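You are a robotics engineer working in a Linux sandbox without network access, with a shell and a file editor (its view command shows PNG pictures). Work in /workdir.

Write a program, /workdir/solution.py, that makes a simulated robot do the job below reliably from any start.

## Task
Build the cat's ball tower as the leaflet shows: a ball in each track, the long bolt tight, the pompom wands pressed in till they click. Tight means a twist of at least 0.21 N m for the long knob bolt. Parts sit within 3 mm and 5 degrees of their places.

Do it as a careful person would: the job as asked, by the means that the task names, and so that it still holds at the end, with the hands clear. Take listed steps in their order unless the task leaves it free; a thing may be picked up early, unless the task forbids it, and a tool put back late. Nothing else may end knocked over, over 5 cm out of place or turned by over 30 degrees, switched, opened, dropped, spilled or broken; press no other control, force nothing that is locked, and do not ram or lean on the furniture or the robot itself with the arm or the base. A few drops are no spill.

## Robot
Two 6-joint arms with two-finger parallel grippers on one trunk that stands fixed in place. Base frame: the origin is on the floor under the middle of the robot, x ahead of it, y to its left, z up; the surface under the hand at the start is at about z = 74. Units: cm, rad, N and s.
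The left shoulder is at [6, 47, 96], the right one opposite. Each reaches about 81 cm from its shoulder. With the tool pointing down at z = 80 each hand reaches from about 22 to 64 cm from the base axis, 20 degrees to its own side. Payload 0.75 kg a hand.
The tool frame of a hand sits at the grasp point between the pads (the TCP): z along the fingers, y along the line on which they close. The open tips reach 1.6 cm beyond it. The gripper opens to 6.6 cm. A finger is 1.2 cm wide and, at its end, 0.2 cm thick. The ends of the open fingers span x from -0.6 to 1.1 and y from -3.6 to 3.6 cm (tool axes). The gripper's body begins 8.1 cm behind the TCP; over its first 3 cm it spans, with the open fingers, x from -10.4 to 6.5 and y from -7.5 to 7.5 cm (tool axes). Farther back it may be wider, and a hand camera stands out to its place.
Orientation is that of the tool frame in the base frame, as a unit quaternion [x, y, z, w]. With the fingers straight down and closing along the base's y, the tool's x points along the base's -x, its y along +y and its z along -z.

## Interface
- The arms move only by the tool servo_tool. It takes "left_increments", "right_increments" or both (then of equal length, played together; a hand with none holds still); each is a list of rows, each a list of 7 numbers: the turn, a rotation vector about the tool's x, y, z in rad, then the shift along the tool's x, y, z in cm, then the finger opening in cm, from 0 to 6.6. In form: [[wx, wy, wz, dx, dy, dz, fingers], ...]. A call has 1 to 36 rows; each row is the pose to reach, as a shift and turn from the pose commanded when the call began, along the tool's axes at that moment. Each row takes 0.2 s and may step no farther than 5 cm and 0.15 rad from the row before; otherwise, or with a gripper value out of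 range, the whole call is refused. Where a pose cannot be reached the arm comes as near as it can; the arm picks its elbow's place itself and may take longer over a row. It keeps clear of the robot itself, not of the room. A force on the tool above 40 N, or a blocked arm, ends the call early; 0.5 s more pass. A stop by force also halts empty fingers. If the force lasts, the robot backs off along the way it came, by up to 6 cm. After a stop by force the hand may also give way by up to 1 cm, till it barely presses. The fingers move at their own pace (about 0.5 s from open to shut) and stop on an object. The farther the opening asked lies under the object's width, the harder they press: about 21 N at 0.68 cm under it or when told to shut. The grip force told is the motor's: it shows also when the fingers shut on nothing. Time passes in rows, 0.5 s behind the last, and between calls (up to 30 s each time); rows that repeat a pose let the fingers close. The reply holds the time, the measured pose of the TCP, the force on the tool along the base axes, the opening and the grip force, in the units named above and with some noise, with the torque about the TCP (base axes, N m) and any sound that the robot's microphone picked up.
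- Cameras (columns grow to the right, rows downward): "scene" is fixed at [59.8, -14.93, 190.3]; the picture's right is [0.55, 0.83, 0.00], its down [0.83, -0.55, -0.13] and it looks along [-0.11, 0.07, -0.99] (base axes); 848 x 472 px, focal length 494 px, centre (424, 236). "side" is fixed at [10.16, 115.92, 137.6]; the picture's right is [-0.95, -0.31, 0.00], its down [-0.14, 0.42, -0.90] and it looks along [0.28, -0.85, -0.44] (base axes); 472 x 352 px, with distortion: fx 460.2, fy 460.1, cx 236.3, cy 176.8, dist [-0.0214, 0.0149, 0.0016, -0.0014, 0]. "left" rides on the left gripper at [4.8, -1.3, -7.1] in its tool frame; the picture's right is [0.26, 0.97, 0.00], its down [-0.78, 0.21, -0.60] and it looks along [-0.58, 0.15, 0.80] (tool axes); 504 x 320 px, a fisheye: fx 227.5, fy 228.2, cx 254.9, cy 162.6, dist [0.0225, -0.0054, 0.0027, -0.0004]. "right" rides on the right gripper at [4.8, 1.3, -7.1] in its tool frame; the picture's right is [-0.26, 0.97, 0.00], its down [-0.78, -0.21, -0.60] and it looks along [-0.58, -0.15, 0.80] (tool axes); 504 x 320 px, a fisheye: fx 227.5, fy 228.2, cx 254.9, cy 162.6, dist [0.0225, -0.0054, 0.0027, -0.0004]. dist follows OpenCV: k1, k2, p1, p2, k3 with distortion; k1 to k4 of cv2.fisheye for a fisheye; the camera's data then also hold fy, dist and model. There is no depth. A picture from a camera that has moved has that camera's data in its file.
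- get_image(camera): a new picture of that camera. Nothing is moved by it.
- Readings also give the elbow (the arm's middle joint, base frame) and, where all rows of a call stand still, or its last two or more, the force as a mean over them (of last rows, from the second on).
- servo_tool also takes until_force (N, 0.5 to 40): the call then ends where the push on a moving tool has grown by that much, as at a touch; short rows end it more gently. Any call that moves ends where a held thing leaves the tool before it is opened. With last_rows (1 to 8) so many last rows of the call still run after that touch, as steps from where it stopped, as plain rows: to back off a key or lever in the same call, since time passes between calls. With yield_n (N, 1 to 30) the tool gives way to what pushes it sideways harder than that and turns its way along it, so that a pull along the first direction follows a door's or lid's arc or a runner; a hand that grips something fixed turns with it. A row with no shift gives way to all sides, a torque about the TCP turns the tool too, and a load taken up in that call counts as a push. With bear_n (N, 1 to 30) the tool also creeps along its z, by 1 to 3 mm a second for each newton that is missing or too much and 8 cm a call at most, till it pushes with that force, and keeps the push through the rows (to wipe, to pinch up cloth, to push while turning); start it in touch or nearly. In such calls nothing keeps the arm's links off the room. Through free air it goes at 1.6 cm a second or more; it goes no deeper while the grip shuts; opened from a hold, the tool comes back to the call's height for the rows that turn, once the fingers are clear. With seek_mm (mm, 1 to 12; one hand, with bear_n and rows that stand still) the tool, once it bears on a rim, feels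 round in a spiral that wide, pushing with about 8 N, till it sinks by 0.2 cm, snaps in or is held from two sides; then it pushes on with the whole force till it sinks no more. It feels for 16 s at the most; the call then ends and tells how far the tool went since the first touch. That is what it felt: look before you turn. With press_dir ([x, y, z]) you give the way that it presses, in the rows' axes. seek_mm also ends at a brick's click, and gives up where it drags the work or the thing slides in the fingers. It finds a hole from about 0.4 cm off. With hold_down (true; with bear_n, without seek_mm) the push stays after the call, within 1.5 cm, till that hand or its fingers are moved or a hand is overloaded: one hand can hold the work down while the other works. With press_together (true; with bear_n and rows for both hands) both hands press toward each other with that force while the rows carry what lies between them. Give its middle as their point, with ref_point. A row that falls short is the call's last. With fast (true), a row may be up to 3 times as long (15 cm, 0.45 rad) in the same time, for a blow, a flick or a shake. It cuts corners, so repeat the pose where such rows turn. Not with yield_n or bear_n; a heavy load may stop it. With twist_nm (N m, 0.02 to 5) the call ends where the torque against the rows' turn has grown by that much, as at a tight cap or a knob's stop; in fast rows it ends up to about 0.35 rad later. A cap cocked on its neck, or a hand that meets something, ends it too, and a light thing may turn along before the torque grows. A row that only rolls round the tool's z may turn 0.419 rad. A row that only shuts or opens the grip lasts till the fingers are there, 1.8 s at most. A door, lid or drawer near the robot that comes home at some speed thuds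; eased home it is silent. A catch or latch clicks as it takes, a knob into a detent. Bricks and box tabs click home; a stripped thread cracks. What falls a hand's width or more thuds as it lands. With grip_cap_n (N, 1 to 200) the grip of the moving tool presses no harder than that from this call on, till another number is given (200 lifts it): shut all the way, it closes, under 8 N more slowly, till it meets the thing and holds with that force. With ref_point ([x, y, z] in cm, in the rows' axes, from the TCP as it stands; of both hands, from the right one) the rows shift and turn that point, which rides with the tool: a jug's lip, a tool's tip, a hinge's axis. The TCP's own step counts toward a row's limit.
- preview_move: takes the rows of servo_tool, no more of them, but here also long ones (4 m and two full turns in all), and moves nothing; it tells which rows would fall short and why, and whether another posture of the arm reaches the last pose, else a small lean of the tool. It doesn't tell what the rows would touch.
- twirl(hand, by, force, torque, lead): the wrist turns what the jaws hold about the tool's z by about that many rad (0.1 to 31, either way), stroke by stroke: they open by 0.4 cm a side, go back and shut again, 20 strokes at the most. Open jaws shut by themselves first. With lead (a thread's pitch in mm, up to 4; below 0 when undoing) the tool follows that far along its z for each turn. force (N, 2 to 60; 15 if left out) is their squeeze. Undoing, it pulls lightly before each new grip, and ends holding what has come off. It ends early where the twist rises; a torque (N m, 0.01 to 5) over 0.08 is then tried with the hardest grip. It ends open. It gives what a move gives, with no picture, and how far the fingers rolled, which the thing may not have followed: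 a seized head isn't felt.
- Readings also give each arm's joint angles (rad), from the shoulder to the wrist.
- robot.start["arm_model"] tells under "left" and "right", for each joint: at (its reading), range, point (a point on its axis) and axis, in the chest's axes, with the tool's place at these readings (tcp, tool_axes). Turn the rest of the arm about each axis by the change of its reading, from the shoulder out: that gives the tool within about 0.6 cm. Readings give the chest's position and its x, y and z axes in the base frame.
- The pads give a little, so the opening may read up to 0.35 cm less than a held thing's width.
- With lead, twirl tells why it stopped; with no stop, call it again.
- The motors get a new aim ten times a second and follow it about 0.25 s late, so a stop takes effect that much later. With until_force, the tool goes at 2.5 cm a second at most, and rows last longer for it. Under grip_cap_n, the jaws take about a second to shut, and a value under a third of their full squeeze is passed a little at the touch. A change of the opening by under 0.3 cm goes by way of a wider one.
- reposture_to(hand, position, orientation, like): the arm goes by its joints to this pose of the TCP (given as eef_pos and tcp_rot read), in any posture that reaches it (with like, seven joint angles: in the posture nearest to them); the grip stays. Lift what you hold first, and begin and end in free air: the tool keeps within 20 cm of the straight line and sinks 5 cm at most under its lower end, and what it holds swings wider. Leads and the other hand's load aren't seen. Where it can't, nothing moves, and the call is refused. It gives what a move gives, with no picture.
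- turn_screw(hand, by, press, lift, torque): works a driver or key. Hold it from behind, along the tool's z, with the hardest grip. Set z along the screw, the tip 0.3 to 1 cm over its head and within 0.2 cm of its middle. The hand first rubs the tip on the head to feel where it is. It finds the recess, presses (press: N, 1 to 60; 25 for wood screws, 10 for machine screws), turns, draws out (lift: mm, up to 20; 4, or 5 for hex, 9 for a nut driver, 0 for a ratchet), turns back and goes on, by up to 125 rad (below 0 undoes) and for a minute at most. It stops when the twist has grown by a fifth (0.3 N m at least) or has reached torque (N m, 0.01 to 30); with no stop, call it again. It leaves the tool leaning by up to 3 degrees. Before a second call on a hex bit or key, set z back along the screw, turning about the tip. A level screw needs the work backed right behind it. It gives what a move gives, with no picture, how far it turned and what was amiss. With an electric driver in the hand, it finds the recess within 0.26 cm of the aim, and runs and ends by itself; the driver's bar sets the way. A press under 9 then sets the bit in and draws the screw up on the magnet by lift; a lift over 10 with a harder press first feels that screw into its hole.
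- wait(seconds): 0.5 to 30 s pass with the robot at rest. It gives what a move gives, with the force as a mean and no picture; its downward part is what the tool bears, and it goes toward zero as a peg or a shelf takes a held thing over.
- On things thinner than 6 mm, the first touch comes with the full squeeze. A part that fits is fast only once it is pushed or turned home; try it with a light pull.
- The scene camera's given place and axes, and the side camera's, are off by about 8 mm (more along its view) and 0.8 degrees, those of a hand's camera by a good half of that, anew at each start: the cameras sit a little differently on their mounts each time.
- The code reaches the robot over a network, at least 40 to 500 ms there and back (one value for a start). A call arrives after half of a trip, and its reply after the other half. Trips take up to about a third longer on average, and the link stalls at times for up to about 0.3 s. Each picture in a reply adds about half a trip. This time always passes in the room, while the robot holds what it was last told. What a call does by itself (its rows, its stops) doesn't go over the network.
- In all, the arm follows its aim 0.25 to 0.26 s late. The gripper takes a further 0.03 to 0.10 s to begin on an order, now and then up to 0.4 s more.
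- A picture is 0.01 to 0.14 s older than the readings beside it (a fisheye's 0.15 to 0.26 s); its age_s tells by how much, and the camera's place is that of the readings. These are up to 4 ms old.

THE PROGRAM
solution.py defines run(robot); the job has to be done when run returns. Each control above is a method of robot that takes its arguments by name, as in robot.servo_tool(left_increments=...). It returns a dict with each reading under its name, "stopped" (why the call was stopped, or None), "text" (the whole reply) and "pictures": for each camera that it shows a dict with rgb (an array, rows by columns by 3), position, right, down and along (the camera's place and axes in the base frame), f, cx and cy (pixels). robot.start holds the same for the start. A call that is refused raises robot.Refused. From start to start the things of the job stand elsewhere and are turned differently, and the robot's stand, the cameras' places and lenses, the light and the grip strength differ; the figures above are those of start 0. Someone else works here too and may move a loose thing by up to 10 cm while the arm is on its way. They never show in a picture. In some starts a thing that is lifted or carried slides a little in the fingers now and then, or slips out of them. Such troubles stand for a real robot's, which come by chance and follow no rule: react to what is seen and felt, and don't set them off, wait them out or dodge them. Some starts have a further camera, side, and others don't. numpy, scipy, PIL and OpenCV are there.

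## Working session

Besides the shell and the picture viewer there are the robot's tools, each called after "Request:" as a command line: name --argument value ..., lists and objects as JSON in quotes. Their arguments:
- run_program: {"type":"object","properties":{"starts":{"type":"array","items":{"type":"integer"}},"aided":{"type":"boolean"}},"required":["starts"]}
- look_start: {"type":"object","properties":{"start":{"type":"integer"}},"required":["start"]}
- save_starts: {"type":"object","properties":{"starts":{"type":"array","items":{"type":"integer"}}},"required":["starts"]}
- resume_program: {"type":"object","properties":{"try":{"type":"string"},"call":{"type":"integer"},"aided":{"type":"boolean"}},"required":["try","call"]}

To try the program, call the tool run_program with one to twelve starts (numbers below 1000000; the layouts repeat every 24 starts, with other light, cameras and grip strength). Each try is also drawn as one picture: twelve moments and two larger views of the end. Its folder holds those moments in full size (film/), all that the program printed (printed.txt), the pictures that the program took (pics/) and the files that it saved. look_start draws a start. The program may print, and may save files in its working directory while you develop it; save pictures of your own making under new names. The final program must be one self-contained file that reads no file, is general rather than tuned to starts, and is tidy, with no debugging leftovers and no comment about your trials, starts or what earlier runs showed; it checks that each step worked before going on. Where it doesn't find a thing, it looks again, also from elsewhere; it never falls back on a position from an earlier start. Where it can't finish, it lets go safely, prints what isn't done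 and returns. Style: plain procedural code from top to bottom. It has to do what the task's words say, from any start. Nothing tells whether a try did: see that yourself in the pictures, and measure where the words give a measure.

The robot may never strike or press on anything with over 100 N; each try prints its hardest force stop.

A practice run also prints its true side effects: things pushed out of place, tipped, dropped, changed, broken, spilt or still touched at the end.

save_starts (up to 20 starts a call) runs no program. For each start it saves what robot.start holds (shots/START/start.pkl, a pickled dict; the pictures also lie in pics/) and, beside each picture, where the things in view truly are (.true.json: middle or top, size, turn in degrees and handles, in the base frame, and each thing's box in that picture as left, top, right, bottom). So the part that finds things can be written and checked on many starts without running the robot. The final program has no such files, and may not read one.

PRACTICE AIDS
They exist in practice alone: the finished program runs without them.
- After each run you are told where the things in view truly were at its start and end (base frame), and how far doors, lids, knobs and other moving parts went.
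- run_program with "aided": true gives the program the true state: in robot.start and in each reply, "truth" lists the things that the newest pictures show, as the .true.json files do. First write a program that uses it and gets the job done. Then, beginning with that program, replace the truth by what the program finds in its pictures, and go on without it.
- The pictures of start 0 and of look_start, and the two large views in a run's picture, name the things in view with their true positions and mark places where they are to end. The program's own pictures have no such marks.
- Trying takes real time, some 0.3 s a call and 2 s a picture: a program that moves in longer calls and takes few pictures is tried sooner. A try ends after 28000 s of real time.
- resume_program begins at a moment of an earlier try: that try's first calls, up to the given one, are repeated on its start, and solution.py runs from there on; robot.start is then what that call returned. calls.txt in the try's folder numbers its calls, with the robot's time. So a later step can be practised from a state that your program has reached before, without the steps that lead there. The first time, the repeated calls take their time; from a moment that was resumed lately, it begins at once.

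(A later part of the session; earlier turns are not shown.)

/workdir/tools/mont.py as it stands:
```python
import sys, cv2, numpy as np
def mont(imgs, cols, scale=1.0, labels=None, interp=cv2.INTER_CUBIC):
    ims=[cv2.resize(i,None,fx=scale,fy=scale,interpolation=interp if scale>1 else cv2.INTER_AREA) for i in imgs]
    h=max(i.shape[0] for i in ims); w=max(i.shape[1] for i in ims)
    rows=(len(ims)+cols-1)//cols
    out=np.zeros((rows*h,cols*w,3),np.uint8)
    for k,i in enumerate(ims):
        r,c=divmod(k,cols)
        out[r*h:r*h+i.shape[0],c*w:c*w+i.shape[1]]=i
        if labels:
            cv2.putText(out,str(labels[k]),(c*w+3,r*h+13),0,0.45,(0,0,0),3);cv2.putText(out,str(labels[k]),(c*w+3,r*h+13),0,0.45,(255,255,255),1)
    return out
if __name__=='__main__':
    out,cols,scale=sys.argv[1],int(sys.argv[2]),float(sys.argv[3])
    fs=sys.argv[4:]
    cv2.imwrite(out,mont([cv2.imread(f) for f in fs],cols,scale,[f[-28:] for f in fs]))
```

```bash
cd /workdir && cat src/e_plan.py src/f_map.py
```

```text
# ---------------------------------------------------------------- keeping clear of things
# A thing is a dict of kind, pose T and state: loose, held, built, fixed, or doubtful for a holder of unknown height.

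WORLD = {"things": [], "shift": np.zeros(3), "failures": [], "free places": []}
DICE = np.random.default_rng(0)


def things(state, kind=None):
    return [thing for thing in WORLD["things"] if thing["state"] == state and kind in (None, thing["kind"])]


def solids(kind):
    """A thing as hollow cylinders: inner radius, outer radius, bottom, top."""
    if kind in HUB:
        radius, bottom, top = SHAPES[kind][0]
        return [(-9, HUB[kind], bottom, top), (-9, radius, bottom, -GROOVE), (radius - RIM, radius, bottom, top)]
    return [(-9, *cylinder) for cylinder in SHAPES[kind]]


def distance_to(kind, T, spheres):
    local = apply(inverse(T), spheres[..., :3])
    r, z = np.hypot(local[..., 0], local[..., 1]), local[..., 2]
    least = np.inf
    for inner, outer, bottom, top in solids(kind):
        across, along = np.maximum(inner - r, r - outer), np.maximum(bottom - z, z - top)
        gap = np.hypot(np.maximum(across, 0), np.maximum(along, 0)) + np.minimum(np.maximum(across, along), 0)
        least = np.minimum(least, (gap - spheres[..., 3]).min(-1))
    return least


def between(a, b):
    """The least gap between each set of spheres in a and the spheres b."""
    gaps = cdist(a[..., :3].reshape(-1, 3), b[:, :3]) - b[:, 3]
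    return (gaps.min(1).reshape(a.shape[:-1]) - a[..., 3]).min(-1)


def part_spheres(kind):
    if kind in DISCS:
        radius, bottom, _ = SHAPES[kind][0]
        centres = np.vstack([circle(bottom / 2 * UP, r, int(3 * r), "", 0)[0] for r in (radius - 1, radius - 4.5)])
        return np.c_[centres, np.full(len(centres), 1.1)]
    return np.array([(0, 0, z, radius) for radius, bottom, top in SHAPES[kind]
                     for z in np.linspace(bottom + radius, top - radius, 2 + int(top - bottom))])


def room_for(hand, tools, gap, skip=None, load=None, partner=False):
    """How far the arm stays from the table, the things and the other arm, for each of these tool poses."""
    body = hand_spheres(gap)
    body[:, 3] += 0.7 * (body[:, 3] > 0)
    if load is not None:
        body = np.vstack([body, placed(load["grip"], part_spheres(load["kind"]))])
    spheres = np.concatenate([placed(tools, body), link_spheres(hand, tools)], -2)
    solid = spheres[0, :, 3] > 0
    room = (spheres[..., 2] - spheres[..., 3] - np.where(solid, BOARD, TABLE - 2)).min(-1)
    low, high = spheres[..., :3].min((0, 1)), spheres[..., :3].max((0, 1))
    for thing in WORLD["things"]:
        centre, size = thing["T"][:3, 3], np.abs(SHAPES[thing["kind"]]).max()
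        if thing is not skip and thing["state"] != "held" and length(centre - np.clip(centre, low, high)) < size + 7:
            gap = distance_to(thing["kind"], thing["T"], spheres)
            room = np.minimum(room, np.maximum(gap - 0.3, 0.2 + 0.03 * gap) if thing["state"] == "doubtful" else gap)
    far = ARMS[other(hand)]
    others = [placed(far["tool"], PALM), link_spheres(other(hand), far["tool"])]
    if not partner:
        others.append(placed(far["tool"], hand_spheres(far["gap"])[::4] + [0, 0, 0, 1]))
        if far["load"]:
            others.append(placed(far["tool"] @ far["load"]["grip"], part_spheres(far["load"]["kind"])))
    return np.minimum(room, between(spheres[:, solid | (np.arange(len(solid)) % 4 == 0)], np.vstack(others)) - 1)


def effort(hand, tools, gap, backs=(), rises=(), **options):
    """A cost for each tool pose, with the ways drawn back and raised from it; infinite where the arm cannot go."""
    flat = tools.reshape(-1, 4, 4)
    stations = np.array([flat] + [drawn_back(flat, back) for back in backs] + [pose(rise * UP) @ flat for rise in rises])
    margin = slack(hand, stations).min(0)
    cost = np.where(margin > 0.04, 60 * np.maximum(0.42 - margin, 0) ** 2, np.inf)
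    room = np.full(len(flat), 3.0)
    for poses in stations:
        alive = np.isfinite(cost) & (room > 0.1)
        if alive.any():
            room[alive] = np.minimum(room[alive], room_for(hand, poses[alive], gap, **options))
    cost += np.where(room > 0.1, 1.2 / np.maximum(room, 0.1) - 0.4, np.inf)
    return (cost + 0.15 * (joints(hand, flat)[:, [3, 5]] ** 2).sum(1)).reshape(tools.shape[:-2])


def route(hand, goal, **options):
    """A joint path to the goal, over the lowest height that keeps clear."""
    arm = ARMS[hand]
    best = (np.inf, None)
    for height in (0, 84, 89, 94, 100, 106, 112, 119):
        up, down = (joints(hand, line(T, shifted(T, max(height - T[2, 3], 0) * UP), 10)) for T in (arm["tool"], goal))
        path = np.vstack([up, np.linspace(up[-1], down[-1], 30), down[::-1]])
        path = np.clip(ndimage.uniform_filter1d(np.pad(path, ((2, 2), (0, 0)), "edge"), 5, 0, mode="nearest"), LOWEST, HIGHEST)
        tools = np.array([tool_pose(hand, q) for q in path])
        room = room_for(hand, tools, max(arm["gap"], arm["opening"]), load=arm["load"], **options)
        ends = [room[k] + 0.25 * length(tools[:, :3, 3] - tools[k, :3, 3]) - 0.4 for k in (0, -1)]
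        lack = (np.minimum(np.min(ends, 0), 3.0) - room).max()
        if lack < best[0] - 0.1:
            best = (lack, path)
        if lack <= 0:
            break
    note("route", hand, height, best[0])  # dev
    return best[1]


def travel(robot, hand, goal, **options):
    follow(robot, hand, paced(hand, route(hand, goal, **options), 3.2 if ARMS[hand]["load"] else 4.4))


def park(robot, hand):
    """Folds the arm back over the robot's own bench, out of the scene camera's view of the table."""
    side = 1 if hand == "right" else -1
    goal = pose(ARMS[hand]["shoulder"] + [3, 23 * side, 10], aim(82 * DEG * side))
    if length(ARMS[hand]["tool"][:3, 3] - goal[:3, 3]) > 3:
        travel(robot, hand, goal)


# ---------------------------------------------------------------- ways to hold a part

HEADINGS = np.arange(36) * 10 * DEG
TURNS = np.array([pose(R=rot_z(heading)) for heading in HEADINGS])
FLIP = pose(R=rot_x(np.pi))
HAND_OVER = 5.0


def styles(kind):
    """Ways to hold a part: upside down or not, the pinched point, the lean in degrees, and a cost to fit it so."""
    if kind in HUB:
        return [(0, (0, side * (SHAPES[kind][0][0] - RIM / 2), -0.85), lean, (lean / 22) ** 2)
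                for side in (-1, 1) for lean in (-12, 0, 12, 22, 32, 40)]
    if kind == "roof":
        return [(0, (0, 0, 0.8), lean, (lean / 30) ** 2) for lean in (0, 10, 20, 28, 35, 42)]
    if kind == "ball":
        return [(flip, (0, 0, 0), lean, 0) for flip in (0, 1) for lean in (0, 15, 28, 40)]
    if kind == "bolt":
        return [(0, (0, 0, -down), lean, (down / 5) ** 2 + abs(lean - 80) / 40)
                for down in (3.0, 4.5, 6.0, 8.0, 10.5) for lean in (55, 68, 80, 92, 104, 116)]
    across = (60, 75, 90, 105, 120, -60, -75, -90, -105, -120)
    if kind == "wand":
        return ([(0, (0, 0, 0.55), lean, ((lean - 33) / 10) ** 2) for lean in (30, 38, 46)]
                + [(0, (0, 0, -0.75), lean, np.inf) for lean in across + (150, -150, 180)])
    return ([(flip, (0, 0, 0.9), lean, ((lean - 20) / 15) ** 2) for flip in (0, 1) for lean in (8, 20, 30, 38, 45)]
            + [(flip, (0, 0, 0.9), lean, np.inf) for flip in (0, 1) for lean in across])


def grasps(kind):
    """Tool poses in the part's frame, by style and heading."""
    return np.array([(FLIP if flip else np.eye(4)) @ TURNS @ pinching(point, aim(0, lean * DEG))
                     for flip, point, lean, _ in styles(kind)])


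def placings(kind, place, grip):
    """All poses in the tower's frame in which a part is in its place."""
    if kind == "ball":
        turns = np.array([pose(R=aim(heading, lean * DEG) @ grip[:3, :3]) for heading in HEADINGS[::2] for lean in (10, 25, 40)])
        return np.vstack([pose(turn[:3, :3] @ place[:3, 3]) @ turns for turn in TURNS[::3]])
    return place @ (TURNS[::12] if kind in DISCS else TURNS)


def placing_effort(hand, kind, poses, grasp):
    tools = WORLD["tower"] @ poses @ grasp
    if kind == "bolt":
        tools = pose((1.0 - apply(grasp, PINCH)[2]) * UP) @ tools
        return effort(hand, tools, 1.5, backs=(3,), rises=np.linspace(0, 18, 5)[1:] + (0, 0, 0, apply(grasp, PINCH)[2]))
    cost = effort(hand, tools, WIDTHS[kind] + 0.9, backs=(3,), rises=(5,))
    return cost + 8 * (1 + tools[..., 2, 2]) if kind == "ball" else cost


def fitting_costs(kind, place):
    """For each hand and grasp, the cost of fitting the part with it."""
    table, costs = grasps(kind), {}
    for hand in HANDS:
        costs[hand], known = np.full(table.shape[:2], np.inf), {}
        for k, (_, point, lean, cost) in enumerate(styles(kind)):
            if kind in DISCS:
                costs[hand][k] = cost + np.tile(placing_effort(hand, kind, place, table[k]).reshape(3, 12).min(0), 3)
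            elif np.isfinite(cost):
                key, grasp = (point, lean * (kind != "ball")), pinching(point, aim(0, lean * DEG))
                if key not in known:
                    known[key] = placing_effort(hand, kind, placings(kind, place, inverse(grasp)), grasp).min()
                costs[hand][k] = cost + known[key]
    return costs


def cost_to_go(costs, hand):
    return np.minimum(costs[hand], min(HAND_OVER + costs[other(hand)].min(), 2 * HAND_OVER + costs[hand].min()))


def best_grasp(hand, thing, costs, chance, near=None):
    """The cheapest way for this hand to take a loose thing: its cost and the tool's pose in the thing's frame."""
    kind = thing["kind"]
    table = grasps(kind)
    tools = thing["T"] @ table
    usable = (tools[..., 2, 2] < -0.66) & (np.abs(tools[..., 2, 1]) < (0.5 if kind in DISCS else 0.2))
    cost = np.full(usable.shape, np.inf)
    if usable.any():
        cost[usable] = effort(hand, tools[usable], WIDTHS[kind] + 1.0, backs=(2, 5, 9), rises=(5,), skip=thing)
    cost += cost_to_go(costs, hand) + 5 * (1 + tools[..., 2, 2]) + 4 * np.abs(tools[..., 2, 1])
    cost += chance * DICE.random(cost.shape)
    if near is not None:
        cost += np.minimum(3 * np.abs(tools - near)[..., :3, :3].max((-1, -2)), 1)
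    best = np.unravel_index(cost.argmin(), cost.shape)
    return cost[best], table[best]


def plan_meeting(giver, costs):
    """Where one hand holds a part out over the table, and the grasp with which the other takes it."""
    taker, thing = other(giver), ARMS[giver]["load"]
    kind, grip = thing["kind"], thing["grip"]
    table, cost = grasps(kind).reshape(-1, 4, 4), cost_to_go(costs, taker).ravel()
    holder = placed(inverse(grip), hand_spheres(ARMS[giver]["gap"]))
    apart = np.min([between(placed(table, hand_spheres(WIDTHS[kind] + wider)), holder) for wider in (0, 2)], 0)
    cost = np.where(apart > 0.6, cost + 2.5 / np.clip(apart, 0.6, 3), np.inf)
    keep = np.isfinite(cost) & (cost < cost.min() + 4)
    table, cost = table[keep], cost[keep]

    count, tower = 1500, WORLD["tower"][:3, 3]
    near = tower[0] - (8 if kind in DISCS else 15)
    points = DICE.uniform([near, max(tower[1] + 14, -12), 83], [near + 14, 24, 99], (count, 3))
    if kind in DISCS:
        parts = np.array([pose(point, rot_z(DICE.uniform(0, 2 * np.pi))) for point in points])
    else:
        turns = DICE.uniform([-50, 20, -170], [50, 115, 170], (count, 3)) * DEG
        parts = np.array([pinching(point, aim(bearing(point - ARMS[giver]["shoulder"]) + a, b) @ rot_z(c)) @ grip
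                          for point, (a, b, c) in zip(points, turns)])
    giving = effort(giver, parts @ inverse(grip), WIDTHS[kind] + 1.5, backs=(5,), load=thing, partner=True)
    giving += 0.12 * (points[:, 2] - 83)
    chosen = np.argsort(giving)[:300]
    tools = parts[chosen, None] @ table
    total = giving[chosen, None] + cost
    rough = total + 60 * np.maximum(0.42 - slack(taker, tools), 0) ** 2 + 0.15 * (joints(taker, tools)[..., [3, 5]] ** 2).sum(-1)
    rows, columns = np.unravel_index(np.argsort(rough, None)[:500], rough.shape)
    if not len(rows):
        raise Trouble("the part leaves no room for the other hand")
    total = total[rows, columns] + effort(taker, tools[rows, columns], WIDTHS[kind] + 2.5, backs=(7,), partner=True)
    if not np.isfinite(total.min()):
        raise Trouble("the hands have no place to meet")
    best = total.argmin()
    note("meeting", total[best], parts[chosen[rows[best]]][:3, 3])  # dev
    return parts[chosen[rows[best]]] @ inverse(grip), table[columns[best]]


# ---------------------------------------------------------------- the map of the table

CONVINCING = {"base": 0.5, "wide": 0.45, "narrow": 0.6, "roof": 0.6, "ball": 0.68, "wand": 0.68, "bolt": 0.55, "post": 0.72}


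def part_model(kind):
    return lambda eye: outline(kind, eye, range(3))


def tower_outline(eye):
    """The edges in sight of all that is built, in the base's frame."""
    built = [thing for thing in things("built") if thing["kind"] != "ball"]
    discs = [thing for thing in built if thing["kind"] in DISCS]
    edges = []
    for thing in built:
        kind, place = thing["kind"], thing["place"]
        if kind == "post" and place[2, 3] < discs[-1]["place"][2, 3]:
            continue
        own = outline(kind, apply(inverse(place), eye), range(3))
        for points, tangents, outward, name, reach in own[:1] if kind in DISCS and thing is not discs[-1] else own:
            edge = apply(place, points), tangents @ place[:3, :3].T, outward @ place[:3, :3].T, name, reach
            edges.append((edge, thing))
    points = np.vstack([edge[0] for edge, _ in edges])
    hidden = np.zeros(len(points), bool)
    for thing in built:
        foreign = np.concatenate([np.full(len(edge[0]), owner is not thing) for edge, owner in edges])
        inward = inverse(thing["place"])
        for radius, bottom, top in SHAPES[thing["kind"]]:
            hidden |= foreign & pierces(apply(inward, eye), apply(inward, points), (radius + 0.08, bottom, top), 1.0)
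    parts = np.split(hidden, np.cumsum([len(edge[0]) for edge, _ in edges])[:-1])
    return [only(edge, ~part) for (edge, _), part in zip(edges, parts) if edge[3] != "steel"]


def move_tower(T):
    WORLD["tower"] = pose([*T[:2, 3], TABLE - SHAPES["base"][0][1]], rot_z(bearing(T[:3, 0])))
    for thing in things("built"):
        thing["T"] = WORLD["tower"] @ thing["place"]


def add_to_tower(kind, place):
    WORLD["things"].append({"kind": kind, "state": "built", "place": place, "T": WORLD["tower"] @ place})


def shift_map(shift):
    """A close look corrects the whole map, and in part the scene camera's place."""
    shift = np.array([*shift[:2], 0.0])
    WORLD["shift"] = np.clip(WORLD["shift"] + 0.5 * shift, -3.5, 3.5)
    WORLD["tower"] = shifted(WORLD["tower"], shift)
    for thing in WORLD["things"]:
        thing["T"] = shifted(thing["T"], shift)


def see_tower(cam, guess=None):
    """The tower's pose as this hand's camera sees it; without a guess it is sought round its place on the map."""
    spread = [2, 2, 2, 4 * DEG, 4 * DEG, 4 * DEG]
    T, quality = guess, 0.0
    if guess is not None:
        T, quality, _ = fit(cam, guess, tower_outline, spread)
    if quality < 0.6:
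        rough = search(cam, WORLD["tower"] if guess is None else guess, tower_outline, 3.5, 0.5, (-1.2, 0.0, 1.2))
        T, quality = max((T, quality), fit(cam, rough, tower_outline, spread, reaches=(14, 10, 6, 4, 2))[:2], key=lambda pair: pair[1])
    keep_fit(cam, "tower", T, quality, WORLD["tower"] if guess is None else guess)  # dev
    if quality < 0.4:
        raise Trouble("the tower is not where it was")
    return T


def scene_view(robot, name="scene"):
    cam = camera(robot.get_image(camera=name)["pictures"][name])
    if name == "scene":
        cam["T"] = shifted(cam["T"], WORLD["shift"])
    for hand in HANDS:
        cover_arm(cam, hand, 1.0)
    keep_look(cam, name)  # dev
    return cam


def top_disc():
    return [thing for thing in things("built") if thing["kind"] in DISCS][-1]


def over_tower(cam, point):
    eye = cam["T"][:3, 3]
    return any(pierces(apply(inverse(disc["T"]), eye), apply(inverse(disc["T"]), [point]), SHAPES[disc["kind"]][0])[0]
               for disc in things("built") if disc["kind"] in DISCS)


def loose_in(cam, kind, area):
    """Loose things of a kind in a picture, on the table or left on top of the tower, the likeliest first."""
    top = top_disc()
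    found = [pair for pair in spot(cam, kind, area) if not over_tower(cam, pair[1][:3, 3])]
    if kind != "ball":
        reach = 4 if kind in DISCS else SHAPES[top["kind"]][0][0]
        ground = top["T"][2, 3] + (3.5 if kind in DISCS else -GROOVE / 2)
        found += [pair for pair in spot(cam, kind, around(top["T"][:3, 3], reach), ground) if over_tower(cam, pair[1][:3, 3])]
    found = [{"kind": kind, "state": "loose", "T": T, "score": score} for score, T in found]
    return sorted(found, key=lambda thing: 0.08 * failures_at(thing) - thing["score"])


def failures_at(thing):
    return sum(kind == thing["kind"] and length((place - thing["T"][:3, 3])[:2]) < 2 for kind, place in WORLD["failures"])


def survey(robot):
    """With both arms out of the way, maps the tower and all loose parts anew."""
    for hand in HANDS:
        park(robot, hand)
    cam = scene_view(robot)
    for span, step in ((2.5, 0.4), (14, 0.7)):
        rough = search(cam, WORLD["tower"], tower_outline, span, step)
        T, quality, _ = fit(cam, rough, tower_outline, [2, 2, 0.3, 0.01, 0.01, 0.1], reaches=(4, 3, 2))
        if quality > 0.6:
            move_tower(T)
            break
    keep_fit(cam, "tower", T, quality)  # dev
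    WORLD["things"] = things("built")
    WORLD["view"] = dict(cam, free=cam["free"].copy())
    middle = WORLD["middle"] + WORLD["shift"]
    WORLD["area"] = area = np.array([middle[0] - 26, middle[0] + 19, middle[1] - 64, middle[1] + 58])
    foot = spot_leaflet(cam, middle)
    if foot is not None:
        WORLD["things"].append({"kind": "leaflet", "state": "fixed", "T": pose(foot, rot_y(-75 * DEG)) @ pose([8, 0, 0])})
    for thing in things("built"):
        if thing["kind"] not in DISCS + ("ball",):
            cover_part(cam, thing["kind"], thing["T"], 1)
    for kind, count in COUNTS.items():
        wanted = count - len(things("built", kind))
        for thing in loose_in(cam, kind, area)[:wanted] if wanted else []:
            if thing["score"] > CONVINCING[kind]:
                WORLD["things"].append(thing)
                keep_fit(cam, kind, thing["T"], thing["score"], quiet=True)  # dev
                if kind not in DISCS:
                    cover_part(cam, kind, thing["T"], 0)
    near = things("loose", "bolt") + things("loose", "wand") + things("loose", "narrow")
    for point, depth in spot_bores(cam, area, BOARD - SHAPES["tube"][0][1]):
        gaps = [distance_to(thing["kind"], thing["T"], np.array([[*point[:2], BOARD + 1, 0]])) for thing in near]
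        if depth > 0.22 and 0.3 < min(gaps, default=0) < 9:
            WORLD["things"].append({"kind": "tube", "state": "doubtful", "T": pose(point)})
    note("survey", {k: [round(t["score"], 2) for t in things("loose", k)] for k in COUNTS}, len(things("doubtful")))  # dev


def look_down(robot, hand, point, height):
    """A picture of a place from above, or None where this hand cannot take one."""
    toward = bearing(point - ARMS[hand]["shoulder"])
    tools = np.array([drawn_back(pinching(point, aim(toward + turn * DEG, lean * DEG)), height)
                      for lean in (5, 15, 25, 35, 45) for turn in (0, -30, 30)])
    cost = effort(hand, tools, 6.6) + 6 * (1 + tools[:, 2, 2])
    if not np.isfinite(cost.min()):
        return None
    ARMS[hand]["opening"] = 6.6
    travel(robot, hand, tools[cost.argmin()])
    return look(robot, hand)


def nearest_hand(point):
    return min(HANDS, key=lambda hand: length(point - ARMS[hand]["shoulder"]))


def other_views(robot, area):
    """Pictures of the table from elsewhere: the side camera's if there is one, then the hands' all over it."""
    if "side" in robot.start["pictures"]:
        yield scene_view(robot, "side"), area
    for y in np.arange(area[2] + 14, area[3] - 8, 18):
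        for x in (area[0] + 9, area[1] - 17):
            point = np.array([x, y, GROUND])
            hand = nearest_hand(point)
            park(robot, other(hand))
            cam = look_down(robot, hand, point, 20)
            if cam is not None:
                yield cam, np.clip(around(point, 18), area[[0, 0, 2, 2]], area[[1, 1, 3, 3]])


def hunt(robot, kind):
    """Looks from elsewhere for a part that the scene camera does not show clearly."""
    for thing in loose_in(WORLD["view"], kind, WORLD["area"])[:1]:
        if thing["score"] > 0.45 and not failures_at(thing):
            WORLD["things"].append(thing)
            return
    for cam, area in other_views(robot, WORLD["area"]):
        for thing in things("built") + things("loose"):
            if thing["kind"] not in DISCS:
                cover_part(cam, thing["kind"], thing["T"], 8)
        for thing in loose_in(cam, kind, area)[:1]:
            if thing["score"] > CONVINCING[kind] - 0.1 and failures_at(thing) < 2:
                WORLD["things"].append(thing)
                return
    raise Trouble(f"no {kind} is to be seen")


def find_base(robot):
    """Starts the map with the base, whose holes are then measured from close by."""
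    for hand in HANDS:
        park(robot, hand)
    area = np.array([25.0, 80.0, -60.0, 50.0])
    score, T = spot(scene_view(robot), "base", area, TABLE)[0]
    views = other_views(robot, area)
    while score < CONVINCING["base"]:
        cam, part = next(views, (None, None))
        if cam is None:
            raise Trouble("no base is to be seen")
        score, T = spot(cam, "base", part, TABLE)[0]
    WORLD.update(things=[], middle=T[:3, 3] - WORLD["shift"])
    move_tower(T)
    add_to_tower("base", np.eye(4))
    survey(robot)
    cam = look_down(robot, nearest_hand(T[:3, 3]), WORLD["tower"][:3, 3], 10)
    T, quality, _ = fit_disc(cam, WORLD["tower"], "base", 4) if cam else (None, 0, None)
    keep_fit(cam, "base", T, quality, WORLD["tower"])  # dev
    if quality < 0.5:
        raise Trouble("the base's holes are not to be seen")
    shift_map(T[:3, 3] - WORLD["tower"][:3, 3])
    move_tower(T)
```

```bash
cd /workdir && cat src/g_hand.py src/y_dev.py tools/dev.py
```

```text
# ---------------------------------------------------------------- taking parts

def see_part(cam, kind, guess, span, tilt=3 * DEG):
    """A part's pose near a guess, and how well it fits."""
    model = part_model(kind)
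    spread = [span] * 3 + [tilt, tilt, max(tilt, 6 * DEG)]
    best = fit(cam, guess, model, spread, reaches=(10, 6, 3, 2))[:2]
    if best[1] < 0.8 or span > 0.6:
        step = max(span / 6, 0.1)
        rough = search(cam, guess, model, span, step, np.linspace(-span, span, 7))
        best = max(best, fit(cam, rough, model, spread, guess, (10, 6, 3, 2))[:2], key=lambda pair: pair[1])
    keep_fit(cam, kind, *best, guess)  # dev
    return best


def locate(cam, thing):
    """Lays the map onto a close picture and finds the thing in it, also where it has been moved or has fallen."""
    kind, shifts = thing["kind"], grid(3, 0.25)
    near = [each for each in things("loose") + [top_disc()] if length(each["T"][:3, 3] - thing["T"][:3, 3]) < 18]
    votes = sum(match(cam, each["T"], lambda eye: outline(each["kind"], eye), shifts, 0.4) * (1 + (each is thing)) for each in near)
    votes = ndimage.gaussian_filter(votes.reshape(25, 25), 1).ravel() - 0.03 * length(shifts)
    guess = shifted(thing["T"], shifts[votes.argmax()])
    T, quality = fit_disc(cam, guess, kind, 2)[:2] if kind in DISCS else see_part(cam, kind, guess, 1.0)
    keep_fit(cam, kind, T, quality, thing["T"])  # dev
    if quality < 0.7 and kind not in DISCS:
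        for found in loose_in(cam, kind, around(guess[:3, 3], 8 if kind == "wand" else 3))[:2]:
            T, quality = max((T, quality), see_part(cam, kind, found["T"], 1.0, 8 * DEG), key=lambda pair: pair[1])
    if quality < 0.5:
        raise Trouble(f"the {kind} is not where it was seen")
    shift_map(T[:3, 3] - thing["T"][:3, 3] if length((T - guess)[:2, 3]) < 1.2 else shifts[votes.argmax()])
    thing["T"] = T


def close_in(robot, hand, kind, T, grasp, backs, hidden_by=None):
    """Goes in along the fingers onto a grasp, looking at each of these distances. Gives the part's pose."""
    for back in backs:
        settle(robot, hand, drawn_back(T @ grasp, back), within=0.4, speed=2.0)
        cam = look(robot, hand)
        if hidden_by:
            cover_fingers(cam, T @ inverse(hidden_by["load"]["grip"]), hidden_by["gap"])
        seen, quality = see_part(cam, kind, T, 0.5, 1.5 * DEG)
        if quality > 0.4:
            T = seen
        elif back:
            raise Trouble(f"the {kind} has gone from under the hand")
    far = length(apply(T @ grasp, PINCH) - apply(ARMS[hand]["tool"], PINCH)) > 0.5
    (settle if far else trim)(robot, hand, T @ grasp, within=0.09)
    if length(apply(T @ grasp, PINCH) - apply(ARMS[hand]["tool"], PINCH)) > 0.5:
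        raise Trouble(f"the fingers do not get to the {kind}")
    return T


def take_hold(robot, hand, kind, T):
    """Shuts the fingers on a part. Gives its pose in the tool's frame."""
    arm = ARMS[hand]
    grip = inverse(arm["tool"]) @ T
    fingers(robot, hand, WIDTHS[kind] + 0.5)
    fingers(robot, hand, 0)
    note("gap", kind, arm["gap"])  # dev
    if not max(WIDTHS[kind] - 0.45, 0.1) < arm["gap"] < WIDTHS[kind] + 0.35:
        fingers(robot, hand, WIDTHS[kind] + 1.5)
        raise Trouble(f"the fingers missed the {kind}")
    return grip @ FLIP if kind == "post" and apply(inverse(grip), PINCH)[2] < 0 else grip


def see_load(cam, hand, span=0.4):
    """Measures anew how a part sits in the fingers."""
    arm, load = ARMS[hand], ARMS[hand]["load"]
    T, quality = see_part(cam, load["kind"], arm["tool"] @ load["grip"], span)
    if quality < 0.55:
        for turn in (0, -20, 20, -40, 40):
            guess = arm["tool"] @ pose(PINCH, rot_y(turn * DEG)) @ pose(-PINCH) @ load["grip"]
            T, quality = max((T, quality), see_part(cam, load["kind"], guess, 1.0, 8 * DEG), key=lambda pair: pair[1])
            if quality > 0.65:
                break
    if quality > 0.4:
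        load["grip"] = inverse(arm["tool"]) @ T
    note("  grip", apply(inverse(load["grip"]), PINCH), load["grip"][:3, 2])  # dev
    return quality


def pick_up(robot, kind, costs):
    """Takes the handiest loose part of a kind off the table. Gives the hand."""
    if not things("loose", kind):
        hunt(robot, kind)
    choices = []
    for thing in things("loose", kind):
        on_tower = length((thing["T"] - WORLD["tower"])[:2, 3]) < SHAPES["base"][0][0]
        for hand in HANDS:
            cost, grasp = best_grasp(hand, thing, costs, 2 * failures_at(thing))
            choices.append((cost + 4 * failures_at(thing) - 8 * thing["score"] - 30 * on_tower, hand, thing, grasp))
    cost, hand, thing, grasp = min(choices, key=lambda choice: choice[0])
    note("pick", kind, hand, thing["T"][:3, 3], cost + 8 * thing["score"], "lean", np.arccos(-grasp[2, 2]) / DEG)  # dev
    chance = 2 * failures_at(thing)
    WORLD["failures"].append((kind, thing["T"][:3, 3]))
    if not np.isfinite(cost):
        raise Trouble(f"no hand can get at a {kind}")
    arm = ARMS[hand]
    park(robot, other(hand))
    arm["opening"] = 6.6
    travel(robot, hand, drawn_back(thing["T"] @ grasp, 11 if kind == "wand" else 9))
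    locate(look(robot, hand), thing)
    cost, grasp = best_grasp(hand, thing, costs, chance, arm["tool"])
    if not np.isfinite(cost):
        raise Trouble(f"the {hand} hand cannot get at the {kind}")
    tool = thing["T"] @ grasp
    if length(step_to(arm["tool"], drawn_back(tool, 10)) * [1, 1, 1, 15, 15, 15]) > 4:
        travel(robot, hand, drawn_back(tool, 10))
        locate(look(robot, hand), thing)
    room = room_for(hand, (thing["T"] @ grasp)[None], WIDTHS[kind] + 1.0, skip=thing)[0]
    arm["opening"] = WIDTHS[kind] + 1.0 + float(np.clip(room - 0.3, 0, 1.3))
    T = close_in(robot, hand, kind, thing["T"], grasp, (3,) if kind == "ball" else (3.5, 0))
    thing["grip"] = take_hold(robot, hand, kind, T)
    thing["state"], arm["load"] = "held", thing
    if T[2, 3] < BOARD + 3.5 and length((T - WORLD["tower"])[:2, 3]) > SHAPES["base"][0][0]:
        WORLD["free places"].append((kind, T))
    glide(robot, hand, shifted(arm["tool"], 5 * UP), 1.8)
    see_load(look(robot, hand), hand, 1.0 if kind in HUB else 0.4)
    WORLD["failures"].pop()
    return hand


def let_go(robot, hand, back=5.0):
    arm = ARMS[hand]
    thing, arm["load"] = arm["load"], None
    fingers(robot, hand, WIDTHS[thing["kind"]] + 0.9)
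    glide(robot, hand, drawn_back(arm["tool"], back), 1.8)


def hand_over(robot, giver, costs):
    """Passes a part to the other hand, and gives that hand."""
    taker, thing = other(giver), ARMS[giver]["load"]
    kind = thing["kind"]
    tool, grasp = plan_meeting(giver, costs)
    travel(robot, giver, tool)
    see_load(look(robot, giver), giver)
    T = ARMS[giver]["tool"] @ thing["grip"]
    ARMS[taker]["opening"] = min(WIDTHS[kind] + 2.8, 6.6)
    travel(robot, taker, drawn_back(T @ grasp, 6))
    T, quality = see_part(look(robot, taker), kind, T, 2.4, 4 * DEG)
    if quality < 0.35:
        raise Trouble(f"the {taker} hand does not see the {kind} held out to it")
    T = close_in(robot, taker, kind, T, grasp, (2.5, 0))
    thing["grip"] = take_hold(robot, taker, kind, T)
    ARMS[taker]["load"] = thing
    let_go(robot, giver)
    see_load(look(robot, taker), taker, 1.0 if kind in HUB else 0.4)
    return taker


def best_placing(hand, poses):
    """Of these poses in the tower's frame, the one that suits the part as it is held; None if none does."""
    load = ARMS[hand]["load"]
    cost = placing_effort(hand, load["kind"], poses, inverse(load["grip"]))
    note("placing", cost.min())  # dev
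    return poses[cost.argmin()] if np.isfinite(cost.min()) else None


def fetch(robot, kind, place):
    """Gets a part into a hand that can fit it. Gives the hand and the part's pose to be in the tower's frame."""
    costs = fitting_costs(kind, place)
    hand = pick_up(robot, kind, costs)
    for _ in range(4):
        grip = ARMS[hand]["load"]["grip"]
        if kind not in ("post", "wand") or (grip[2, 2] < -0.55 and grip[0, 2] < 0.1):
            park(robot, other(hand))
            goal = best_placing(hand, placings(kind, place, grip))
            if goal is not None:
                return hand, goal
        hand = hand_over(robot, hand, costs)
    raise Trouble(f"the {kind} does not come to sit well in a hand")


import pickle, time, traceback, sys
np.set_printoptions(precision=2, suppress=True, linewidth=220)
DEV = {"n": 0, "t": 0.0, "calls": 0}


def note(*a):
    with open("log.txt", "a") as f:
        print("[%d %.0fs]" % (DEV["calls"], DEV["t"]), *[round(float(x), 2) if isinstance(x, (float, np.floating)) else x for x in a], file=f)


def keep_look(cam, hand):
    DEV["n"] += 1
    cam["n"] = DEV["n"]
    d = {k: v for k, v in cam.items() if k not in ("rgb", "free", "cues")}
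    d.update(hand=hand, png=cv2.imencode(".png", DEV["raw"][..., ::-1])[1], call=DEV["calls"])
    if hand in ARMS:
        d.update(tool=ARMS[hand]["tool"], gap=ARMS[hand]["gap"])
    with open("looks.pkl", "ab") as f:
        pickle.dump(d, f)
    note("look", DEV["n"], hand)


def keep_fit(cam, kind, T, quality, prior=None, quiet=False):
    with open("fits.pkl", "ab") as f:
        pickle.dump((cam.get("n"), kind, T, quality, prior, [(t["kind"], t["place"]) for t in things("built")] if kind == "tower" else None), f)
    if not quiet: note("  fit", kind, "q", quality, T[:3, 3], "axis", T[:3, 2], "" if prior is None else step_to(prior, T) * [1, 1, 1, 57, 57, 57])


def keep_state(tag, *extra):
    with open("states.pkl", "ab") as f:
        pickle.dump((DEV["calls"], DEV["t"], tag, ARMS, {k: v for k, v in globals().get("WORLD", {}).items() if k != "view"}, extra), f)
    note("STATE", tag)


class Spy:
    def __init__(self, robot):
        self.r = robot
        self.start = robot.start
        self.Refused = robot.Refused
        self.truth = robot.start.get("truth")

    def __getattr__(self, name):
        def call(**k):
            r = getattr(self.r, name)(**k)
            DEV["calls"] += 1
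            DEV["t"] = r.get("time_s", DEV["t"])
            if r.get("truth"):
                self.truth = DEV["truth"] = r["truth"]
            if name == "get_image":
                DEV["raw"] = np.asarray(r["pictures"][k["camera"]]["rgb"])
            plain = ("eef_pos", "tcp_rot", "contact_force", "wrist_torque", "finger_gap", "grasp_force", "joint angles", "elbow", "mean force", "z of")
            extra = {a: b for a, b in r.items() if b is not None and not a.endswith(plain) and not a.startswith(("chest", "stopped in", "stops so")) and a not in ("text", "truth", "pictures", "time_s", "taken")}
            if extra:
                note("  !!", name, extra)
            return r
        return call


def true_things(name):
    return [t for t in DEV["truth"] if name in t["name"]]


import sys; sys.path.insert(0,'/workdir/tools')
import pickle,glob,os,json,time
for f in sorted(glob.glob('/workdir/src/[a-w]_*.py')): exec(compile(open(f).read(),f,'exec'))
from mont import mont
np.set_printoptions(precision=2,suppress=True,linewidth=200)
def draw(cam,items,s=1.0,mask=True,text=None):
    im=np.clip(cam['rgb'][...,::-1],0,255).astype(np.uint8).copy()
    if mask:
        e=cv2.morphologyEx((cam['free']>.5).astype(np.uint8),cv2.MORPH_GRADIENT,np.ones((2,2),np.uint8))>0; im[e]=(255,80,0)
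    im=cv2.resize(im,None,fx=s,fy=s,interpolation=cv2.INTER_CUBIC)
    for T,model in items:
        for e in edges_for(cam,T,model):
            for u in project(cam,apply(T,e[0])):
                if np.abs(u).max()<3000: cv2.circle(im,tuple(np.round((u+.5)*s-.5).astype(int)),int(s>1.9),(255,0,255) if e[3] in('white','teal','bright') else (0,255,0),-1)
    if text: cv2.putText(im,text,(3,im.shape[0]-6),0,.45,(255,255,255),1)
    return im
def unpickle(f):
    out=[]
    if not os.path.exists(f): return out
    with open(f,'rb') as F:
        while True:
            try: out.append(pickle.load(F))
            except Exception: return out
def rundir(r): return r if os.path.isdir(r) else sorted(glob.glob('/workdir/runs/'+r.replace('_','_start')))[0]
def recam(d):
    raw=cv2.imdecode(d['png'],1);cam=dict(d,raw=raw,rgb=cv2.GaussianBlur(raw[...,::-1].astype(np.float32),(0,0),.6),cues={})
    cam['free']=np.ones(raw.shape[:2],np.float32)
    if 'tool' in d: cover_fingers(cam,d['tool'],d['gap'])
    return cam
def looks(r): return {d['n']:d for d in unpickle(rundir(r)+'/looks.pkl')}
ARMS['left']['shoulder']=np.array([6.01,46.99,96.01]);ARMS['right']['shoulder']=np.array([6.01,-47.01,96.01])
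```

View /workdir/start0/pics/000_scene.png

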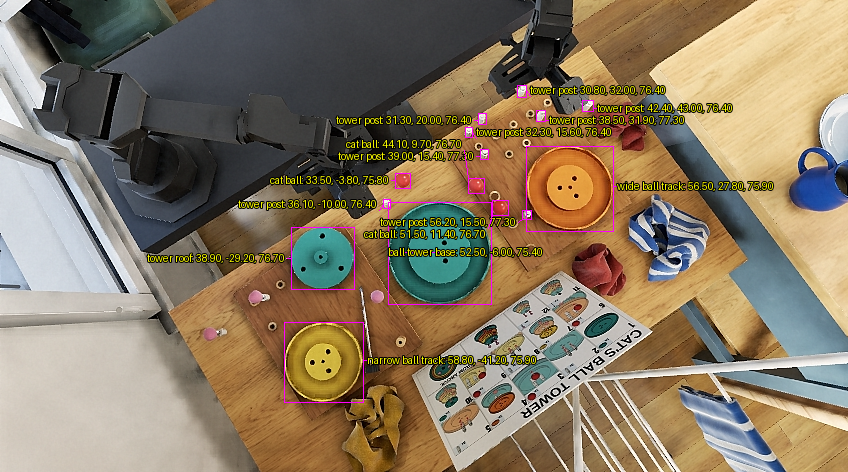

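View /workdir/start0/pics/000_side.png

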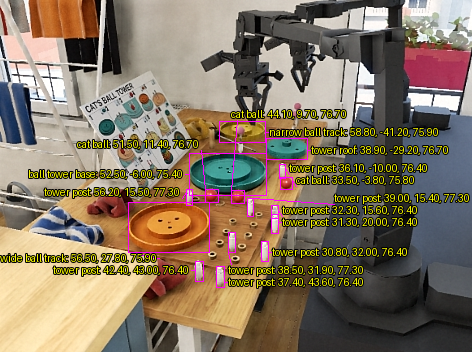

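```bash
cd /workdir && cat src/x3.py src/x4.py && ls runs runs/008* && ls v | head -50
```

```text
PINCH=np.array([.25,0,1.1])
def at(p,R): return pose(np.array(p)-R@PINCH,R)
def hop(robot,h,goal):
    a,b=joints(h,ARMS[h]['tool']),joints(h,goal)
    return follow(robot,h,paced(h,np.linspace(a,b,30),4))
def az(h,p): return bearing(np.array(p)-ARMS[h]['shoulder'])
def tpose(n):
    t=true_things(n)[0];return pose([*t['centre'][:2],t['foot_top_z'][1]],rot_z((t['yaw']+90)*DEG))
post=lambda e:outline('post',e)
def pick_post(robot,h,p,lean):
    R=aim(az(h,p),lean);ARMS[h]['opening']=3.6;P=pose(p)
    hop(robot,h,at(p+12*UP,R));glide(robot,h,at(p+5*UP,R))
    cam=look(robot,h);T=search(cam,P,post,1.5,.2);T,q,I=fit(cam,T,post,[2,2,.3,.03,.03,.01]);keep_fit(cam,'post',T,q,P);P=T
    settle(robot,h,at(apply(P,[0,0,.6]),R))
    cam=look(robot,h);T,q,I=fit(cam,P,post,[.5,.5,.3,.03,.03,.01]);keep_fit(cam,'post',T,q,P);P=T
    settle(robot,h,at(apply(P,[0,0,.6]),R))
    G=inverse(ARMS[h]['tool'])@P
    r=fingers(robot,h,0);note('gap',ARMS[h]['gap'],r[h+'_grasp_force'])
    look(robot,h)
    glide(robot,h,shifted(ARMS[h]['tool'],9*UP))
    return G

def park(robot,h):
    sg=1 if h=='right' else -1
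    hop(robot,h,pose(ARMS[h]['shoulder']+[1,sg*23,10],aim(sg*87*DEG)))
def photos(robot):
    for h in HANDS: park(robot,h); note(h,ARMS[h]['tool'])
    robot.get_image(camera='scene');robot.get_image(camera='side')
    h='right'
    def shot(p,da,lean,back,up=0):
        p=np.array(p,float);R=aim(az(h,p)+da*DEG,lean*DEG);g=at(p-back*R[:,2]+up*UP,R)
        hi=shifted(g,(97-g[2,3])*UP);hop(robot,h,hi);glide(robot,h,g,rest=3);look(robot,h);return hi
    w=[40.3,-56.4,77.5]
    for da,lean,back in((0,45,3),(50,45,4),(-30,30,5)):
        hi=shot(w,da,lean,back,1);glide(robot,h,hi)
    for p,da,lean,back in(([50.5,-26.5,75.5],0,0,13),([49,-27,76],30,25,4),([65.4,-32.8,76.5],0,25,3),([65.4,-32.8,76.5],-10,30,6),([65.4,-32.8,76.5],50,35,4),([59,-30,76],0,10,6)):
        hi=shot(p,da,lean,back);glide(robot,h,hi)
    D=tpose('roof');p=D[:3,3]-.7*UP
    for da,lean,back in((0,0,9),(-50,40,9),(0,20,4)):
        hi=shot(p,da,lean,back)
        if back>5: glide(robot,h,hi)
    R=ARMS[h]['tool'][:3,:3];settle(robot,h,at(p,R));look(robot,h);fingers(robot,h,0);note('gap',ARMS[h]['gap']);glide(robot,h,hi);look(robot,h)
    hop(robot,h,at([42,-8,108],aim(45*DEG,20*DEG)));look(robot,h)
    hop(robot,'left',at([30,20,100],aim(-50*DEG,30*DEG)))
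    for p,lean in(([36,5,100],75),([36,5,105],60)):
        hop(robot,'left',at(p,aim(-60*DEG,lean*DEG)));robot.wait(seconds=1);look(robot,'left')
    hop(robot,h,at([42,-8,100],aim(25*DEG,0*DEG)));robot.wait(seconds=1);look(robot,'left');look(robot,h)
    hop(robot,h,at([42,-8,100],aim(-10*DEG,0*DEG)));robot.wait(seconds=1);look(robot,'left');look(robot,h)
def capture(robot):
    h='right';B=tpose('base');lean=20*DEG
    p=sorted([np.array(t['centre']) for t in true_things('post') if t['tilt']==0],key=lambda p:length(p-ARMS[h]['shoulder']))[0]
    G=pick_post(robot,h,p,lean);i=0
    hole=apply(B,hole_places('base')[i]);R=aim(az(h,hole),lean)
    hop(robot,h,at(hole+10*UP,R));cam=look(robot,h);B,q,I=fit_disc(cam,B,'base',2)
    def measure():
        nonlocal G,B
        cam=look(robot,h);tool=ARMS[h]['tool']
        T,q,I=fit(cam,tool@G,post,[.3,.3,.3,.05,.05,.01]);G=inverse(tool)@T
        cover(cam,apply(T,np.vstack([.8*level(np.arange(8)*np.pi/4)+zz*UP for zz in(-1.9,2.4)]+[[0,0,-2.6]])))
        B,q2,I=fit(cam,B,lambda e:outline('base',e,range(i,3)),[1,1,1,.03,.03,.05])
        note('   tip-hole',apply(T,[0,0,-2.4])-apply(B,hole_places('base')[i]),'B',B[:3,3],q,q2,ARMS[h]['force'])
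    for off in((0,0),(.12,0),(0,.12),(0,-.2),(-.2,0),(0,.3),(.3,0)):
        note('off',off);d=rot_z(az(h,hole))@[*off,0];note(d)
        tip=apply(G,[0,0,-2.4]);settle(robot,h,pose(hole+.6*UP+d-R@tip,R),tip,.1);measure()
        hole=apply(B,hole_places('base')[i]);tip=apply(G,[0,0,-2.4])
        settle(robot,h,pose(hole+.3*UP+d-R@tip,R),tip,.06)
        glide(robot,h,pose(hole-.7*UP+d-R@tip,R),.4,free=False);measure()
        glide(robot,h,pose(hole+1.5*UP+d-R@tip,R),1,free=False)
def run(robot):
    robot=Spy(robot);DEV['truth']=robot.truth;set_up_arms(robot)
    key=tuple(true_things('base')[0]['centre'][:2])
    try:
        if key==(47.5,-26.): capture(robot)
        if key==(52.5,-6.): photos(robot)
    except Exception: note(traceback.format_exc())
PINCH=np.array([.25,0,1.1])
def at(p,R): return pose(np.array(p)-R@PINCH,R)
def hop(robot,h,goal):
    a,b=joints(h,ARMS[h]['tool']),joints(h,goal)
    return follow(robot,h,paced(h,np.linspace(a,b,30),4))
def az(h,p): return bearing(np.array(p)-ARMS[h]['shoulder'])

def run(robot):
    robot=Spy(robot);set_up_arms(robot);h='right'
    try:
        p=[50,-20,92];g=at(p,aim(az(h,p),20*DEG));hop(robot,h,g);q=joints(h,ARMS[h]['command']);sg=1
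        for mm,n,rest,opt in((.1,1,0,{}),(.4,1,0,{}),(.9,1,0,{}),(2.5,1,0,{}),(2.5,1,3,{}),(.4,6,0,{}),(2.5,1,0,{'until_force':30}),(10,1,1,{})):
            E=[];sg=-sg
            for i in range(14):
                rows=[]
                for k in range(n): q[0]+=sg*mm/520;rows.append(tool_pose(h,q))
                r=send(robot,h,rows+rows[-1:]*rest,**opt);E.append(np.r_[step_to(rows[-1],ARMS[h]['tool'])[:3]*10,(joints(h,ARMS[h]['tool'])-q)*1000])
            note(mm,n,rest,opt,np.diff(E[2:],axis=0).std(0)/1.414)
    except Exception: note(traceback.format_exc())
runs:
003_start0
004_start0
004_start10
004_start6
005_start0
005_start1
005_start10
005_start18
006_start0
006_start10
007_start10
008_start4

runs/008_start4:
calls.txt
film
film.png
log.txt
pics
printed.txt
solution.py
a.png
b.png
cal.pkl
```

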